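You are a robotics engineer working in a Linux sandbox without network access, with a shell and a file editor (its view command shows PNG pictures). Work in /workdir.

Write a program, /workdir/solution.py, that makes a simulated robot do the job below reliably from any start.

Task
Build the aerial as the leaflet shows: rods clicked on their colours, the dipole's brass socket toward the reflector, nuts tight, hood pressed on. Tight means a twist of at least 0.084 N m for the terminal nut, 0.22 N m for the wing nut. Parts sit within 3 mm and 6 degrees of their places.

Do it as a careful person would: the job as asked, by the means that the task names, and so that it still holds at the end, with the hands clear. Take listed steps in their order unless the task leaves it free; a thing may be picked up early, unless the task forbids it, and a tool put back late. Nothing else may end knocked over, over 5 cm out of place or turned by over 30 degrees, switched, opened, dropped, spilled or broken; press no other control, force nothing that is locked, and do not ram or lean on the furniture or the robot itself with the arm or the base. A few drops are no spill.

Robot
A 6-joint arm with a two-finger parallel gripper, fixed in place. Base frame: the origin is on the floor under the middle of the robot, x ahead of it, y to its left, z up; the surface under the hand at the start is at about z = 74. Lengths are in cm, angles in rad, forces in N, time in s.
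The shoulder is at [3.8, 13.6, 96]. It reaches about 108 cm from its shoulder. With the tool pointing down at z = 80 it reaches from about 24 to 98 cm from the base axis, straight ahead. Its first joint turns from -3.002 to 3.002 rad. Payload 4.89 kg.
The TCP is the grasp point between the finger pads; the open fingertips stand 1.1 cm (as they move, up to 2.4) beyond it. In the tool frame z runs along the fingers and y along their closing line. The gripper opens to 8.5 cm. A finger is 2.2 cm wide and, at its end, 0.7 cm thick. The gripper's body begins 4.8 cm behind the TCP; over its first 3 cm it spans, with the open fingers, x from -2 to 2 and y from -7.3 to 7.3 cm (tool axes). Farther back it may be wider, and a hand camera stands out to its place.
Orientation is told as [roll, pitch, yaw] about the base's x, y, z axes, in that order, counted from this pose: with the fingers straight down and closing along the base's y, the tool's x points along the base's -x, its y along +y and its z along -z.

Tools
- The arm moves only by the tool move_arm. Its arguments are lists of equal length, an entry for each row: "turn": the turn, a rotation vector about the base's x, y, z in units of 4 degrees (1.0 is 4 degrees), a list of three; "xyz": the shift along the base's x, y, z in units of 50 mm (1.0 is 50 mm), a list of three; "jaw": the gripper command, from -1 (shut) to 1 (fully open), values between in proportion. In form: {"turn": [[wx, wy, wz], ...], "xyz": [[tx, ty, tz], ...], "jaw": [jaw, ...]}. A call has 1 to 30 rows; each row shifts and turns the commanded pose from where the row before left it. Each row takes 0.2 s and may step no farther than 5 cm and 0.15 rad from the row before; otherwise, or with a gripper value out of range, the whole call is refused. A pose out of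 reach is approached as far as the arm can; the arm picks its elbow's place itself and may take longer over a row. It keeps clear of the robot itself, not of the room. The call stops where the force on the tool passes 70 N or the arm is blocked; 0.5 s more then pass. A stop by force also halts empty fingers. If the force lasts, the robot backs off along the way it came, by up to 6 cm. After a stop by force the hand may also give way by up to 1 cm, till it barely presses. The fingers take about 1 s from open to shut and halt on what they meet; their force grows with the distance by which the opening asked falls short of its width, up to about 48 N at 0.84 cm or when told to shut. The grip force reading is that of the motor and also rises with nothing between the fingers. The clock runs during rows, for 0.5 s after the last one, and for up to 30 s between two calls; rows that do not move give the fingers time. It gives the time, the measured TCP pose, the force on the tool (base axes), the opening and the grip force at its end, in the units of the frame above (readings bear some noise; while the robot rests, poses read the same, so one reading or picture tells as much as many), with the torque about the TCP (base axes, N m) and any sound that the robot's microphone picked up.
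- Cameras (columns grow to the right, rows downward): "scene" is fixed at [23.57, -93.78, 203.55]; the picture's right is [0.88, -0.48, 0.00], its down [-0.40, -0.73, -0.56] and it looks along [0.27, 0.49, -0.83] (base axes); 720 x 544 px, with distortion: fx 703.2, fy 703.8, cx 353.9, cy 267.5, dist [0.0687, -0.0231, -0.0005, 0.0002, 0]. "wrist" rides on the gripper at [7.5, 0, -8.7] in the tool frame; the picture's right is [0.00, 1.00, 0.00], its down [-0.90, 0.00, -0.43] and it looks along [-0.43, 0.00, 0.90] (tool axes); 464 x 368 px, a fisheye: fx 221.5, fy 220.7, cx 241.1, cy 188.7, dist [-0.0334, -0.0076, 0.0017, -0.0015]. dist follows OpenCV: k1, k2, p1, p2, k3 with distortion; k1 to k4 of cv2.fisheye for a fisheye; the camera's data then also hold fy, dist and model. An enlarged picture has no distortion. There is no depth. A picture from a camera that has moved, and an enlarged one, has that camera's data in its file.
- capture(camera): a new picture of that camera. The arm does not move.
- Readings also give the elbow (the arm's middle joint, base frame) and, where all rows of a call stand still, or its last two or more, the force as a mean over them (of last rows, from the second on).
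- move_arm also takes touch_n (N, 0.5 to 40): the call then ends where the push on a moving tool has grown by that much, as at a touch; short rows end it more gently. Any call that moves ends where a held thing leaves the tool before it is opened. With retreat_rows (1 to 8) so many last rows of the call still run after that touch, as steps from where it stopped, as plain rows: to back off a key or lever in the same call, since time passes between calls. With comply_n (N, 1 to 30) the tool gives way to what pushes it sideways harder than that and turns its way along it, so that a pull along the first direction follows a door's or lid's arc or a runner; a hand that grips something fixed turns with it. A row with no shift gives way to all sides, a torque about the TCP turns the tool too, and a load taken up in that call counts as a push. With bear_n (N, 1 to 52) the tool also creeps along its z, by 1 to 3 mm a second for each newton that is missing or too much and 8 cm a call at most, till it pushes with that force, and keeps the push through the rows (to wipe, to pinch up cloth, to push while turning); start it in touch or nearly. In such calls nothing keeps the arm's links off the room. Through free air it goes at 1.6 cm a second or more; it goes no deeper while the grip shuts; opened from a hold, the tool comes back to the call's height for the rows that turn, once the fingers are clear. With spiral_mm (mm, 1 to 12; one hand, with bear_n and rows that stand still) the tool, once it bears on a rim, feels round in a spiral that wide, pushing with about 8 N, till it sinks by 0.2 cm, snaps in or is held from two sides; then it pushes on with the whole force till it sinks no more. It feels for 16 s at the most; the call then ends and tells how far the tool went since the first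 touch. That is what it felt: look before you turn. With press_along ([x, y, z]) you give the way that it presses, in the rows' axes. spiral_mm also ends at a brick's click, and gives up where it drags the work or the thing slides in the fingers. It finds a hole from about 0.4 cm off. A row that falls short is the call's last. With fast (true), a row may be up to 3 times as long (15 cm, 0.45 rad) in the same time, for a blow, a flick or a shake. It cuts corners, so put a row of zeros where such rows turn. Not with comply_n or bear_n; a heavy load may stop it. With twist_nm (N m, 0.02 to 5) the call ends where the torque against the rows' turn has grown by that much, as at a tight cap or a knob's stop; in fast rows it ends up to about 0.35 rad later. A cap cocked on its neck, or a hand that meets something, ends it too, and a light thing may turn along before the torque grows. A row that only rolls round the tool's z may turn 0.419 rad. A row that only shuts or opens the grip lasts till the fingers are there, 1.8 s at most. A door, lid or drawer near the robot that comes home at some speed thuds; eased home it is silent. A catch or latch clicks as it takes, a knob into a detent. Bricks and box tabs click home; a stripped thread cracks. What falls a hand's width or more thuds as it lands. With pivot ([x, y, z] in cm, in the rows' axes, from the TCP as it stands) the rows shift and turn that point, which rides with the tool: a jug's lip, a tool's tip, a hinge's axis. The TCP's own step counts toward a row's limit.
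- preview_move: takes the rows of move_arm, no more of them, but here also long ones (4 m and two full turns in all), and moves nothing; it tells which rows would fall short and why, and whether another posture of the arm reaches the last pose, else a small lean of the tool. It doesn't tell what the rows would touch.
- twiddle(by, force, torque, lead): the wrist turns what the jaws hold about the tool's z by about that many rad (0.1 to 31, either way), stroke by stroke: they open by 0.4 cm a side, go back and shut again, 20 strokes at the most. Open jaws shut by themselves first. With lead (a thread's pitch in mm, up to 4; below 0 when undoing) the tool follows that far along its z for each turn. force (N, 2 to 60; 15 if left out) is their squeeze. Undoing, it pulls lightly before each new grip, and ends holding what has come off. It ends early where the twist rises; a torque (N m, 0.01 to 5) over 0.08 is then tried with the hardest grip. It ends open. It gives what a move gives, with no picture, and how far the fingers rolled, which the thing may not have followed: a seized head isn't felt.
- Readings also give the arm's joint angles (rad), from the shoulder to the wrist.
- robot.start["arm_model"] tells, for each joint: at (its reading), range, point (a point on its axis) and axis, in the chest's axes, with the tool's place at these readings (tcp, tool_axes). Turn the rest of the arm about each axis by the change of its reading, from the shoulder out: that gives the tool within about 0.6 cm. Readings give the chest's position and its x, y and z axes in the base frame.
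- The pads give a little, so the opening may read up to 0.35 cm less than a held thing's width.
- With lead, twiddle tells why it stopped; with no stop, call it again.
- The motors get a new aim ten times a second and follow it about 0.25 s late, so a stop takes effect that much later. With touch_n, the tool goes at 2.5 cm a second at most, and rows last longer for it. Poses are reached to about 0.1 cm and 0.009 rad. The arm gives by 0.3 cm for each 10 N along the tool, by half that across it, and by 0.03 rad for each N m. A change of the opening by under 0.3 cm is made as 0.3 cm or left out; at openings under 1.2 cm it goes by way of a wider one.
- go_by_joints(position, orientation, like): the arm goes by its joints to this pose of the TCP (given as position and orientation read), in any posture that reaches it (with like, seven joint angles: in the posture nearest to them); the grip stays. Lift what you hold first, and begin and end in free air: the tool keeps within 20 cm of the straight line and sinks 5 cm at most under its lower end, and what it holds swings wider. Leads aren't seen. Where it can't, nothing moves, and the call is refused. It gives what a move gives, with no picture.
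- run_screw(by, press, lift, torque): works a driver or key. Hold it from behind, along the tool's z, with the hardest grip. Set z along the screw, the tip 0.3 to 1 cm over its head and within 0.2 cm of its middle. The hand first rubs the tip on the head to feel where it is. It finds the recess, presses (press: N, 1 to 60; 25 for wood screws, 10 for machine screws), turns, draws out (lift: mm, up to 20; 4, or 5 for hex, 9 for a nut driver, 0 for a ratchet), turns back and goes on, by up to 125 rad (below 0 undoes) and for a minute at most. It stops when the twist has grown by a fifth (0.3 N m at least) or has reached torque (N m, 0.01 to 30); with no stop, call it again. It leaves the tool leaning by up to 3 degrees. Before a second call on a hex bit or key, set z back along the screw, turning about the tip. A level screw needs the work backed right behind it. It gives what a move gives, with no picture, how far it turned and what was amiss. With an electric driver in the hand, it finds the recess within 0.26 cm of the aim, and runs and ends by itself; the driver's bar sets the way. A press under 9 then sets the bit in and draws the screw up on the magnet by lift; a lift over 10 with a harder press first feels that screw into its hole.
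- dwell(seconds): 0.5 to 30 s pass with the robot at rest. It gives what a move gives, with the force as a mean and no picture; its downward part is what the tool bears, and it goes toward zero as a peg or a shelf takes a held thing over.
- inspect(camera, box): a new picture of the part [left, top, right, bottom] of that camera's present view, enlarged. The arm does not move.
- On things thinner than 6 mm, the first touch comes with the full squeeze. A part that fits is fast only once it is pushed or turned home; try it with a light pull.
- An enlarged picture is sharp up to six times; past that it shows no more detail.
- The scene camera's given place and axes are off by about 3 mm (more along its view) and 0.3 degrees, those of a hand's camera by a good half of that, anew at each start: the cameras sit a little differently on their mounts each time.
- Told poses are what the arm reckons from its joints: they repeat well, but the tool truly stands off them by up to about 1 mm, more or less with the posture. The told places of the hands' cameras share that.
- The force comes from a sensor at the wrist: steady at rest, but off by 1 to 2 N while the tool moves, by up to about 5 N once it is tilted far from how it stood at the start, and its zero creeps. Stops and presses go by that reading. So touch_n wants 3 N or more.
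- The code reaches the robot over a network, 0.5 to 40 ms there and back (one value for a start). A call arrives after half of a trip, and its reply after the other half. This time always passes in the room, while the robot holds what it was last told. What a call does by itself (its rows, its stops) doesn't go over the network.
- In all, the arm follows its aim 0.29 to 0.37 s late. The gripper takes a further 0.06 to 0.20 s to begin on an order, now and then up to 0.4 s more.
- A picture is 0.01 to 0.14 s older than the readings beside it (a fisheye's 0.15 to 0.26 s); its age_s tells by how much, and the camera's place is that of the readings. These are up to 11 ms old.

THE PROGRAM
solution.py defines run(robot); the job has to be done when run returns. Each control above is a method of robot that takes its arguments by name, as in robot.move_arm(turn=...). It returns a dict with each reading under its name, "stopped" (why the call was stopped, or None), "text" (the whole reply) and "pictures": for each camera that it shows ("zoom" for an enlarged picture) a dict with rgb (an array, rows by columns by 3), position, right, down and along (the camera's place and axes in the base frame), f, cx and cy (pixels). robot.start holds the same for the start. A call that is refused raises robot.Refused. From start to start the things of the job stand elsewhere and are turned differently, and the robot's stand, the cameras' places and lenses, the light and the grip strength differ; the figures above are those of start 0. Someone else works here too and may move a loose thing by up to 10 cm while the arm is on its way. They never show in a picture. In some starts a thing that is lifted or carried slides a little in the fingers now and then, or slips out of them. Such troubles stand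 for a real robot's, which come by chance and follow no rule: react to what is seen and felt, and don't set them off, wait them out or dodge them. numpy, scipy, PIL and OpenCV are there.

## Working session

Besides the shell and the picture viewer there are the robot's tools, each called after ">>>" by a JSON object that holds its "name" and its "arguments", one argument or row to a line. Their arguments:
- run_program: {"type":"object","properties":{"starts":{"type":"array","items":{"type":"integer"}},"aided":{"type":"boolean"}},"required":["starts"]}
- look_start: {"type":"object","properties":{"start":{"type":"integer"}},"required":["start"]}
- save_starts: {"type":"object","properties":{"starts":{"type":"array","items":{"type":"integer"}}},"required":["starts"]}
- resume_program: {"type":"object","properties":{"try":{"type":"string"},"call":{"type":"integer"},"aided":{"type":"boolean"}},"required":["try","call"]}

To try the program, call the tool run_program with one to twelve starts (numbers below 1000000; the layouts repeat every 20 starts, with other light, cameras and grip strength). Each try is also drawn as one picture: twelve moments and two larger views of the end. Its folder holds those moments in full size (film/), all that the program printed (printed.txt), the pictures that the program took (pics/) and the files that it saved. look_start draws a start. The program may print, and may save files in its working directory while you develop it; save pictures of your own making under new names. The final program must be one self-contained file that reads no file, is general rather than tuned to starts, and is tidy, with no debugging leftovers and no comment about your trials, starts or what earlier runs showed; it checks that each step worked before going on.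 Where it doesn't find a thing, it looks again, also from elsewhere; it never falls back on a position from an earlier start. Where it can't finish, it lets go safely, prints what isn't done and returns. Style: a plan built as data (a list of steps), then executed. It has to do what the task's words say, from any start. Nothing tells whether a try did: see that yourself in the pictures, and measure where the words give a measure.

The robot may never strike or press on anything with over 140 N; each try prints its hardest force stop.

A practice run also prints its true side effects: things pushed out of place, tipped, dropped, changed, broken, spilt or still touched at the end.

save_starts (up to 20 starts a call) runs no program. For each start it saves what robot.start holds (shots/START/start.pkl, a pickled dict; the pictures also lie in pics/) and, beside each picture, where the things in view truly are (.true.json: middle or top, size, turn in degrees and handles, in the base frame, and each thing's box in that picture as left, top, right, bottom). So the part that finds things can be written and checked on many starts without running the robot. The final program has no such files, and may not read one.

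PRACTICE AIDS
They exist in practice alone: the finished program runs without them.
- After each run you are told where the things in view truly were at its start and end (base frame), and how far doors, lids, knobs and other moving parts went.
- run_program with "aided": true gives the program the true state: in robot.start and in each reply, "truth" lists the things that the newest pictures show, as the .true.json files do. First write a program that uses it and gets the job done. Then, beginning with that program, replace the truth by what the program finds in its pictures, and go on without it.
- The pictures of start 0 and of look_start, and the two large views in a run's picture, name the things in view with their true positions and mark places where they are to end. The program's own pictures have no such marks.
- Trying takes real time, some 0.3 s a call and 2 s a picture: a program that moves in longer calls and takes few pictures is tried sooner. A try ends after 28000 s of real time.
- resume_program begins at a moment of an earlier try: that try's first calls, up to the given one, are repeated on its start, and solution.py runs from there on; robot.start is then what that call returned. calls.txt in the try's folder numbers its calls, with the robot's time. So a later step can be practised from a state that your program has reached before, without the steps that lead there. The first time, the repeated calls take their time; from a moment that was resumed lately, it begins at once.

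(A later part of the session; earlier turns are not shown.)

```bash
cd /workdir; ls; wc -l src/*.py; ls runs | tail -20
```

```text
__pycache__
dev
pics
runs
shots
solution.py
src
start0
tmp
    96 src/10_geometry.py
   225 src/20_shapes.py
   131 src/30_arm.py
   247 src/40_motion.py
   175 src/50_pictures.py
   241 src/55_fitting.py
   280 src/60_eyes.py
   343 src/65_planning.py
   111 src/70_handling.py
   182 src/80_building.py
    39 src/90_plan.py
  2070 total
043_start0
043_start76
044_start74
044_start76
044_start77
044_start78
044_start79
044_start80
045_start76
045_start81
045_start82
045_start83
045_start84
045_start85
045_start86
045_start87
045_start88
045_start89
045_start90
045_start96
```

```bash
cd /workdir; cat src/65_planning.py src/70_handling.py
```

```text
# ---------------------------------------------------------------- grips and moves

Pinch = namedtuple("Pinch", "frame half cost skew", defaults=[0.0])
Grips = namedtuple("Grips", "tool width cost")
Move = namedtuple("Move", "hold width way_in way_out target")

PAD = 1.1
SPARE = 1.0
DROP = 0.15
LEAST_TIPS = {"nut": 0.72}


def flat_pinch(axis, xs, ys, zs, cost=0.0):
    """A block of a thing that the pads may squeeze along an axis."""
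    spans, axes = np.array([xs, ys, zs], float), rot(swing_onto(Y, axis))
    return [Pinch(pose(spans.mean(1), axes), np.abs((spans[:, 1] - spans[:, 0]) / 2 @ axes), cost)]


def tube_pinches(x, z, ys, ways, cost):
    """Ways to squeeze a tube that runs along y, on either side of the thing's middle."""
    return [Pinch(pose((x, s * np.mean(ys), z), rot(angle * Y) @ rot(np.pi / 2 * Z)), np.array([np.ptp(ys) / 2, 0.3, 0.05]), cost)
            for s in both(1) for angle in np.arange(ways) * np.pi / ways]


def pinches_of(kind):
    if kind.endswith("rod"):
        return (flat_pinch(X, both(1.0), both(1.1), (0.1, 1.65)) + flat_pinch(Y, both(0.85), both(1.26), (-1.05, 1.65))
                + flat_pinch(Z, both(0.85), both(1.1), (-1.2, 1.8), 0.3) + tube_pinches(0, 1.2, (1.5, 6.2), 2, 0.8))
    return {
        "reflector": flat_pinch(X, both(0.9), both(11.8), (0.05, 0.75)) + flat_pinch(Z, both(0.85), both(11.8), (0, 0.8), 0.3)
        + flat_pinch(Y, both(0.8), both(1.26), (-1.1, -0.1), 0.3),
        "wing nut": flat_pinch(Y, both(0.2), both(0.69), (0.05, 0.75)) + flat_pinch(X, both(1.85), both(0.18), (1.35, 1.45), 0.3)
        + [Pinch(pose(1.4 * Z, rot((np.pi / 2 + roll) * Z)), np.array([0.05, 1.82, 0.05]), 0.7, 0.36) for roll in both(WING_ROLL)],
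        "dipole": flat_pinch(X, both(2.1), both(3.5), (0.1, 1.45)) + flat_pinch(Y, both(1.9), both(3.7), (0.1, 1.45), 0.4)
        + [p for ys in ((-9, -4), (4, 9)) for p in flat_pinch(X, both(1.8), ys, (0.85, 0.95), 0.3)]
        + [p for x in both(1.5) for p in tube_pinches(x, 0.9, (4, 9), 6, 0.8)],
        "balun": flat_pinch(X, both(0.9), both(0.45), (0.3, 1.1)) + flat_pinch(Y, both(0.7), both(0.65), (0.3, 1.1))
        + flat_pinch(X, both(1.2), both(2.8), (0, 0.16), 1.0) + flat_pinch(Y, both(1.1), both(2.9), (0, 0.16), 1.0),
        "nut": flat_pinch(Y, both(0.15), both(0.66), (0.05, 1.65)) + flat_pinch(Z, both(0.45), both(0.45), (0, 1.7), 0.6),
        "hood": flat_pinch(X, both(2.1), both(3.6), (0.9, 2.8)) + flat_pinch(Y, both(2.0), both(3.7), (0.9, 2.8), 0.3)
        + flat_pinch(Z, both(2.0), both(3.6), (0, 2.9), 0.8),
    }[kind]


def pinch_grips(shape, pinch):
    """Grips on a pinch from all round its axis. Dear are those that cover little of it, leave no margin or lie off the middle."""
    width = 2 * pinch.half[1]
    patch = np.array([(x, 0, z) for x in spread(pinch.half[0], 0.2 if pinch.half[0] > 0.3 else 0.1) for z in spread(pinch.half[2], 0.1)])
    body = carry(inv(pinch.frame), np.concatenate([shape.outline, shape.skin[:, :3]]))
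    beside = body[np.abs(np.abs(body[:, 1]) - width / 2 - 1.0) < 0.92]
    tools, covers, costs = [], [], []
    for axes in rot(np.radians(np.arange(0, 360, 5.0))[:, None] * Y):
        (x, _, z), (bx, _, bz) = (patch @ axes).T, (beside @ axes).T
        skew_x, _, skew_z = np.abs(pinch.skew * axes[0])
        sides = np.linspace(-1, 1, 11 if pinch.cost > 0.7 else 31) * (x.max() + 0.9)
        ends = z.min() + skew_z + np.arange(0.2, min(np.ptp(z) + 0.9, 3), 0.2 if x.max() > 2 else 0.1)
        side, end = np.array(list(itertools.product(sides, ends))).T[..., None]
        inside = np.minimum(PAD - skew_x - np.abs(x - side), end - skew_z - z)
        depth, covered = inside.max(-1), np.clip(inside / 0.45, 0, 1)
        leeway = np.maximum(np.abs(bx - side) - PAD, bz - end).min(-1, initial=1)
        free = (leeway > 0.2) & (depth > 0.19)
        middles = carry(pinch.frame, covered @ patch / np.maximum(covered.sum(-1, keepdims=True), 1e-6))[free]
        tools.append((pinch.frame @ pose(np.c_[side, 0 * side, end - fingertip(width)] @ axes.T, axes))[free])
        covers.append(covered.sum(-1)[free])
        risk = sum(0.1 / (np.minimum(margin[free], 0.6) - 0.12) - 0.2 for margin in (depth, leeway))
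        costs.append(0.08 * np.linalg.norm(middles - shape.middle, axis=-1) + risk)
    tools, covers, costs = map(np.concatenate, (tools, covers, costs))
    shares = np.minimum(covers / np.minimum(covers.max(), 110), 1)
    keep = shares > 0.025
    tools = np.concatenate([tools[keep], tools[keep] @ pose(axes=rot(np.pi * Z))])
    return Grips(tools, np.full(len(tools), width), np.tile(pinch.cost + costs[keep] - 0.6 * np.log(shares[keep]), 2))


@functools.cache
def grips_of(kind):
    """All grips on a kind of thing, with the tool's pose in the thing's frame."""
    return Grips(*map(np.concatenate, zip(*(pinch_grips(SHAPES[kind], pinch) for pinch in pinches_of(kind)))))


def twins(kind, T):
    """The poses in which a thing is the same as in T."""
    count = {"nut": 12, "dipole": 1}.get(kind, 2)
    return T @ pose(axes=rot(np.arange(count)[:, None] * 2 * np.pi / count * Z))


def spare(width):
    """The opening with which the fingers go round a thing of this width."""
    return min(width + SPARE, FULL_OPENING)


def tightness(gaps, least):
    """A cost that grows as a gap shrinks, and has no bound below the least."""
    return np.where(gaps < least, np.inf, 0.12 / np.maximum(gaps, least))


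def by_width(widths, function):
    """Gathers function(which, width) over the sets of grips that have the same width."""
    result = np.zeros(len(widths))
    for width in np.unique(widths):
        result[widths == width] = function(widths == width, width)
    return result


def headroom(tools, widths):
    """How far hands stay above the bench, open or shut."""
    def lowest_ball(which, width):
        balls = np.concatenate([hand_balls(width), hand_balls(spare(width))])
        balls = balls[ConvexHull(balls[:, :3] * (1 + 0.05 * balls[:, 3:])).vertices]
        return (tools[which, 2, :3] @ balls[:, :3].T - balls[:, 3]).min(-1) + tools[which, 2, 3] - BENCH_Z
    return by_width(widths, lowest_ball)


def lean_cost(tools):
    upright = -tools[:, 2, 2]
    return np.where(upright > 0.35, 0.4 * (1 - upright) + 3 * np.maximum(0.6 - upright, 0), np.inf)


def bench_cost(T, grips):
    """The cost of the hand's lean and of its nearness to the bench, for each grip on a thing in a pose."""
    costs = lean_cost(T[:3, :3] @ grips.tool[:, :3, :3])
    some = np.isfinite(costs)
    costs[some] += 0.3 * tightness(headroom(T @ grips.tool[some], grips.width[some]) + 0.1, 0.08)
    return costs


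@functools.cache
def landings_of(kind):
    """The axes with which a thing may be let go on the bench; a wing nut, which would roll on its hub, is left to tip over."""
    return rot(np.array([0, 0.5, -0.5, 1.9, -1.9, 2.09, -2.09, np.pi])[:, None] * X) if kind == "wing nut" else rests_of(kind)


def landing_cost(kind, landing, grips):
    return bench_cost(laid(SHAPES[kind], np.zeros(3), landings_of(kind)[landing], DROP), grips)


@functools.cache
def righting_grips(kind, landing):
    """The best grips that stand a thing up after a landing: one for each side that the camera may be on."""
    grips, rest = grips_of(kind), max(rests_of(kind), key=lambda axes: axes[2] @ landings_of(kind)[landing][2])
    lying = laid(SHAPES[kind], np.zeros(3), rest)
    standing = np.flatnonzero(landings_of(kind)[:, 2, 2] > 0.8)
    costs = grips.cost + bench_cost(lying, grips) + np.min([landing_cost(kind, i, grips) for i in standing], 0)
    sides = (lying[:3, :3] @ grips.tool[:, :3, 0].T)[::2].sum(0) > 0
    best = [np.flatnonzero(sides == side)[costs[sides == side].argmin()] for side in (False, True)]
    return [(grips.tool[i], grips.width[i], costs[i]) for i in best if np.isfinite(costs[i])]


class Planner:
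    """Chooses how to grip a thing, how to get it out, and where to put it down if it can't go straight to its seat."""

    def __init__(self, room):
        self.room, self.misses = room, []
        self.dice = np.random.default_rng(2)

    def reach_cost(self, tools):
        """The cost of the arm's posture at each tool pose and a little above it."""
        angles, slack, _ = self.room.linkage.solve(tools)
        slack = np.minimum(slack, self.room.linkage.solve(shifted(tools, 5 * Z))[1])
        costs = 0.02 * angles[:, 5] ** 2 + 0.3 * (1 - np.sin(angles[:, 4])) + 4 * np.maximum(0.3 - slack, 0)
        return np.where(slack > 0.17, costs, np.inf)

    def room_cost(self, tools, widths, thing):
        """The cost of the gaps that open hands and the arm keep at these tool poses."""
        skip = (thing,)
        gaps = by_width(widths, lambda which, width: np.minimum(
            self.room.hand_gap(tools[which], spare(width), skip, bench=False),
            self.room.hand_gap(tools[which], width, skip, bench=False)))
        return tightness(gaps, 0.13) + tightness(self.room.arm_gap(tools) - 1.0, 0.2)

    def shortlist(self, costs, count):
        """The cheapest entries and a sample of the dearer ones."""
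        finite = np.flatnonzero(np.isfinite(costs))
        return finite[np.argsort(costs[finite] - 0.25 * self.dice.gumbel(size=len(finite)))[:count]]

    def reachable(self, thing):
        """The grips that the arm can bring to a thing without touching the bench, with the thing's pose for each."""
        grips = grips_of(thing.kind)
        poses = twins(thing.kind, thing.pose)[:6 if thing.kind == "nut" else 1]
        costs = np.array([grips.cost + bench_cost(T, grips) for T in poses])
        which, index = np.nonzero(np.isfinite(costs))
        tools = poses[which] @ grips.tool[index]
        costs = costs[which, index] + self.reach_cost(tools) + sum(0.8 * (stride(tools, T) < 5) for T in self.misses)
        return tools, Grips(grips.tool[index], grips.width[index], costs)

    def ways_out(self, thing, count=700):
        """Lists of poses that get a thing clear, so that it can rise freely after the last; short ones come first."""
        T, dice, found = thing.pose, self.dice, []
        ways = [[shifted(T, 3 * unit(Z + d))] for d in [0 * Z, *0.6 * ring(1, 9, 12)]]
        if gap(T, self.room.seat_of(thing))[0] < 1:
            return ways[:1]
        for length in np.linspace(1, 20 ** 0.5, count) ** 2:
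            lifted = shifted(T, dice.uniform(0.55, 1.8) * Z)
            direction = rot(dice.choice([0, np.pi, *dice.uniform(-np.pi, np.pi, 4)]) * Z) @ unit(T[:3, 1] * [1, 1, 0])
            yaw = dice.choice([0, dice.uniform(-1, 1)]) * min(length / 5, 0.9)
            ways.append([lifted, shifted(turned(lifted, yaw * Z, thing.middle()), length * direction)])
        for way in ways:
            poses = self.along(T, way, 10)
            gaps = self.room.clearance(carry(poses, thing.shape.outline), 0.0, (thing,))
            if (gaps >= np.clip(0.15 * stride(poses, T) - 0.3, min(gaps[0], 0) - 0.1, 0.4)).all():
                found.append(way)
            if len(found) >= 14:
                break
        return found

    @staticmethod
    def along(start, way, rise):
        """Closely spaced poses from a start along a way, and straight up from its end."""
        stops = [start, *way, shifted(way[-1], rise * Z)]
        return np.concatenate([start[None]] + [line(a, b, 0.7, 0.06) for a, b in zip(stops, stops[1:])])

    def clear_way(self, tool, opening, ways, skip):
        """The first of these lists of tool poses that the hand can follow and rise from; None if none."""
        for way in ways:
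            tools = self.along(tool, way, 3)
            gaps = np.minimum(self.room.hand_gap(tools, opening, skip), self.room.arm_gap(tools) - 0.8)
            if gaps[1:].min() >= np.clip(gaps[0] - 0.3, 0.02, 0.25):
                return way
        return None

    def way_in(self, tool, width):
        """Where the open hand starts from to get to a grip, or goes to when it leaves it."""
        ways = [[shifted(tool, length * unit(share * Z - (1 - share) * tool[:3, 2]))]
                for length in (3.5, 7, 12) for share in (0, 0.5, 1)]
        return self.clear_way(tool, spare(width), ways, ())

    def complete(self, thing, tools, grips, target_for, limit=np.inf):
        """The cheapest of these grips for which there are ways in and out and a target."""
        some = self.shortlist(np.where(grips.cost < limit, grips.cost, np.inf), 1500)
        if not len(some):
            return None
        costs = grips.cost[some] + self.room_cost(tools[some], grips.width[some], thing)
        costs[costs > limit] = np.inf
        ranked = [i for i in np.r_[np.argsort(costs)[:8], self.shortlist(costs, 50)] if np.isfinite(costs[i])]
        ways = self.ways_out(thing) if ranked else []
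        for i in some[ranked] if ways else []:
            load, width = Load(thing, inv(grips.tool[i])), grips.width[i]
            way_in = self.way_in(tools[i], width)
            carried = (way @ inv(thing.pose) @ tools[i] for way in ways)
            way_out = None if way_in is None else self.clear_way(tools[i], width, carried, (thing,))
            target = None if way_out is None else target_for(load, width, way_out[-1])
            if target is not None:
                return Move(load.hold, width, [way_in[0], tools[i]], list(way_out), target)
        return None

    def to_seat(self, thing, seat, lenient):
        """A move that takes a thing to its seat, in an upright hand near its middle unless lenient; None if there is none."""
        tools, grips = self.reachable(thing)
        offsets, turned_on = np.hypot(*grips.tool[:, :2, 3].T), thing.kind.endswith("nut")
        plain = (grips.tool[:, 2, 2] < -0.9999) & (offsets < 3.0)
        costs = np.where(plain, 0, 1.5 + lean_cost(grips.tool) if lenient and not turned_on else np.inf)
        grips = grips._replace(cost=grips.cost + costs + offsets * (4 if turned_on else 0.15))
        suited = grips.tool[:, 2, 3] - fingertip(grips.width) > LEAST_TIPS.get(thing.kind, -9)
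        keep = self.shortlist(np.where(suited, grips.cost, np.inf), 60 if thing.kind == "nut" else 400)
        tools, grips = tools[keep], Grips(*(column[keep] for column in grips))
        if not len(keep):
            return None
        seats = twins(thing.kind, seat)
        costs = np.array([self.reach_cost(T @ grips.tool) + self.room_cost(T @ grips.tool, grips.width, thing) for T in seats])

        def best_seat(load, width, start):
            i = np.abs(grips.tool - inv(load.hold)).sum((1, 2)).argmin()
            T = seats[costs[:, i].argmin()]
            return T if self.room.route(start, shifted(T @ grips.tool[i], 3 * Z), width, load) is not None else None
        return self.complete(thing, tools, grips._replace(cost=grips.cost + costs.min(0)), best_seat)

    def to_bench(self, thing, limit=np.inf):
        """A move that puts a thing on a bare spot, as nearly upright as a grip within the limit of cost allows; else None."""
        tools, grips = self.reachable(thing)
        ups = landings_of(thing.kind)[:, 2, 2]
        all_costs = np.array([grips.cost + landing_cost(thing.kind, i, grips) for i in range(len(ups))])
        for landing in np.argsort(all_costs.min(1, initial=9) - 2 * ups - 20 * np.digitize(ups, (-0.8, 0.8))):
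            costs = all_costs[landing]
            spots = functools.cache(lambda: self.spots(thing, landing))
            move = self.complete(thing, tools, grips._replace(cost=costs), lambda *held: self.best_spot(*spots(), *held), limit)
            if move is not None:
                return move
        return None if limit == np.inf else self.to_bench(thing)

    def spot_for(self, load, tool, width):
        """A bare spot for what the hand holds, with the landing that is nearest to how it hangs; None if there is none."""
        load.thing.pose = tool @ load.hold
        landing = np.argmax(landings_of(load.thing.kind)[:, 2] @ load.thing.pose[2, :3])
        return self.best_spot(*self.spots(load.thing, landing), load, width, tool)

    def spots(self, thing, landing):
        """Poses on the bench for a landing, and their costs: cheap is what is roomy, near by and handy for the next grip."""
        room, base, shape = self.room, self.room.linkage.base, thing.shape
        places = carry(room.bench.pose, [(x, y, 0) for x in spread(BENCH_HALF[0], 3) for y in spread(BENCH_HALF[1], 3)])
        radii = np.linalg.norm((places - base)[:, :2], axis=1)
        places = places[(radii > 34) & (radii < 90) & (room.inland(places) > 7)]
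        axes = rot(spread(np.pi, np.pi / 6)[:, None] * Z) @ landings_of(thing.kind)[landing]
        poses = laid(shape, np.repeat(places, len(axes), 0), np.tile(axes, (len(places), 1, 1)))
        marks = carry(poses, shape.middle + np.linspace(-1, 1, 9)[:, None] * shape.high[1] * Y).reshape(-1, 3)
        free = np.min([t.distance(marks, 12) for t in room.others(thing)] + [room.off_site(marks), room.inland(marks)], 0)
        free = free.reshape(-1, 9).min(-1) - np.linalg.norm((shape.high - shape.low)[::2]) / 2
        middles = at(poses, shape.middle)
        costs = 20 * tightness(free, 0.7) + 0.012 * np.linalg.norm(middles - thing.middle(), axis=1)
        costs += np.square((np.linalg.norm((middles - base)[:, :2], axis=1) - 56) / 35)
        some = self.shortlist(costs, 700)
        poses, costs = poses[some], costs[some]
        onward = [cost + self.reach_cost(poses @ tool) + 6 * self.room_cost(poses @ tool, np.full(len(some), width), thing)
                  for tool, width, cost in righting_grips(thing.kind, landing) if len(some)]
        return poses, costs + (np.minimum(np.min(onward, 0), 9) if onward else 0)

    def best_spot(self, poses, costs, load, width, start):
        tools = poses @ inv(load.hold)
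        costs = costs + self.reach_cost(tools)
        some = self.shortlist(costs, 150)
        if not len(some):
            return None
        costs = costs[some] + 6 * self.room_cost(tools[some], np.full(len(some), width), load.thing)
        for i in some[np.argsort(costs)[:min(np.isfinite(costs).sum(), 4)]]:
            if self.room.route(start, shifted(tools[i], 2 * Z), width, load) is not None:
                return poses[i]
        return None

    def to_open(self, thing):
        """Tool poses between which the shut fingers, set on top of a thing, drag it into the open; None if there are none."""
        room, skip = self.room, (thing,)
        skin = carry(thing.pose, thing.shape.skin[:, :3])
        top = skin[skin[:, 2] > skin[:, 2].max() - 0.05].mean(0)
        starts = pose(top + fingertip(0) * Z, rot(spread(np.pi, np.pi / 6)[:, None] * Z) @ TOOL_DOWN)
        steps, outline = 3 * ring(1, 9, 24), carry(thing.pose, thing.shape.outline)
        gaps = room.clearance(outline + np.linspace(0, steps, 7)[..., None, :], 0.0, skip, bench=False)
        gains = np.where((gaps.min(0) > gaps[0] - 0.1) & (room.inland(top + steps) > 5), gaps[-1] - gaps[0], 0)
        for step in steps[np.argsort(-gains)[:np.sum(gains > 0.5)]]:
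            paths = shifted(starts, np.linspace(0 * step, step, 4)[:, None])
            costs = self.reach_cost(starts) + tightness(room.hand_gap(paths, 0, skip).min(0), 0.15) + tightness(room.arm_gap(starts), 1.2)
            if np.isfinite(costs.min()):
                return paths[[0, -1], costs.argmin()]
        return None

    def in_the_way(self, thing):
        """A loose part whose removal would let a thing be moved; None if there is none."""
        near = [t for t in self.room.others(thing) if not t.built and t.kind not in FLAT]
        outline = carry(thing.pose, thing.shape.outline)
        near = sorted((t for t in near if t.distance(outline, 9).min() < 8), key=lambda t: t.distance(outline, 9).min())[:3]
        for group in [[t] for t in near] + [near] * (len(near) > 1):
            rest = copy.copy(self.room)
            rest.things = {name: t for name, t in self.room.things.items() if t not in group}
            if Planner(rest).to_bench(thing) is not None:
                return group[0]
        return None
# ---------------------------------------------------------------- picking up and putting down

SQUEEZE = {"hood": 0.4}
FAIR_COST = 2.5


class Hands:
    """Picks things up, carries them and puts them down."""

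    def __init__(self, arm, eyes, planner):
        self.arm, self.eyes, self.planner = arm, eyes, planner

    def pick(self, thing, move):
        """Grips a thing and gets it clear. Unless that works, the planner will prefer other grips from then on."""
        arm, (start, grip) = self.arm, move.way_in
        self.planner.misses.append(grip)
        arm.set_jaws(spare(move.width), 1)
        arm.travel(start)
        if not self.eyes.still_there(thing):
            raise Setback("the %s has moved" % thing.name)
        arm.move(shifted(grip, unit((start - grip)[:3, 3])), grip, step=0.5, touch_n=5, rest=1)
        if gap(arm.tool, grip)[0] > 0.3:
            arm.move(start)
            raise Setback("the fingers met something on their way to the %s" % thing.name)
        arm.gripped = arm.set_jaws(move.width - SQUEEZE.get(thing.kind, 0.9), 3)
        if not -0.38 < arm.gripped - move.width < 0.25:
            arm.set_jaws(spare(move.width))
            arm.move(start)
            raise Setback("the fingers did not close on the %s as they should" % thing.name)
        arm.load = Load(thing, shifted(move.hold, at(inv(arm.tool), grip[:3, 3]) * [1, 0, 1]))
        arm.move(*move.way_out, step=1.5)
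        arm.check_load()
        self.planner.misses.pop()

    def tool_for(self, T, height=0.0):
        """The tool's pose that has the load this high above a pose."""
        return shifted(T @ inv(self.arm.load.hold), height * Z)

    def load_height(self):
        return lowest(self.arm.load.thing.shape, self.arm.aim @ self.arm.load.hold)

    def hover(self, T, height):
        """Carries the load to this high above a pose, and makes up for how it has slid."""
        self.arm.travel(self.tool_for(T, height + 1.0))
        self.arm.load = self.arm.load._replace(hold=self.eyes.in_hand(*self.arm.load))
        self.arm.move(self.tool_for(T, height))
        self.arm.check_load()

    def let_go(self, T=None):
        """Opens the fingers, leaving the load where it is or where it will settle, and draws back."""
        arm = self.arm
        thing, hold = arm.load
        thing.pose, arm.load = arm.tool @ hold if T is None else T, None
        arm.set_jaws(spare(arm.gripped + 0.1), 3)
        way = self.planner.way_in(arm.aim, arm.gripped + 0.1)
        arm.move(shifted(arm.aim, -3.5 * arm.aim[:3, 2]) if way is None else way[0], step=1.2)

    def put_down(self, T):
        self.hover(T, 0.8)
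        self.arm.move(self.tool_for(T, -0.12), step=0.12, touch_n=3)
        self.arm.check_load()
        self.let_go(T)

    def free(self):
        """Puts down whatever the hand still holds: on a bare spot, or for want of one on what is under it."""
        arm = self.arm
        if arm.load:
            arm.move(shifted(arm.aim, np.clip(13 - self.load_height(), 0, 3.5) * Z), step=1.0)
            arm.check_load()
            spot = self.planner.spot_for(arm.load, arm.aim, arm.opening)
            if spot is not None:
                arm.travel(self.tool_for(spot, 2.0))
            arm.move(shifted(arm.aim, -(self.load_height() + 1.0) * Z), step=0.15, touch_n=3)
            self.let_go()

    def drag(self, thing):
        """Draws a thing out of a spot where the fingers can't get round it."""
        arm, way = self.arm, self.planner.to_open(thing)
        if way is None:
            raise Setback("there is no way to grip the %s" % thing.name)
        step = (way[1] - way[0])[:3, 3]
        arm.set_jaws(0)
        arm.travel(shifted(way[0], 1.5 * Z))
        arm.move(shifted(way[0], -0.4 * Z), step=0.15, touch_n=4, loaded=True)
        arm.move(arm.aim, rest=3, bear_n=7)
        arm.move(shifted(arm.aim, step), step=0.3, bear_n=7)
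        arm.move(shifted(arm.aim, 3 * Z), step=1.2)
        thing.pose = shifted(thing.pose, step)

    def put_aside(self, thing, limit=FAIR_COST, depth=0):
        """Moves a thing to a bare spot; if it is hemmed in, a loose part that is in its way instead, or else drags it out."""
        move = self.planner.to_bench(thing, limit)
        if move is not None:
            self.pick(thing, move)
            return self.put_down(move.target)
        hindrance = self.planner.in_the_way(thing) if depth < 2 else None
        if hindrance is None:
            return self.drag(thing)
        self.eyes.locate(hindrance)
        return self.put_aside(hindrance, limit, depth + 1)

    def fetch(self, thing, seat):
        """Takes a thing in a grip that suits its seat, first standing it up if need be; returns the seat turned to suit."""
        for attempt in range(6):
            self.eyes.locate(thing)
            move = self.planner.to_seat(thing, seat, attempt > 1)
            if move is not None:
                self.pick(thing, move)
                return move.target
            self.put_aside(thing, FAIR_COST + 0.5 * attempt)
        raise Setback("the %s won't stand up" % thing.name)
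```

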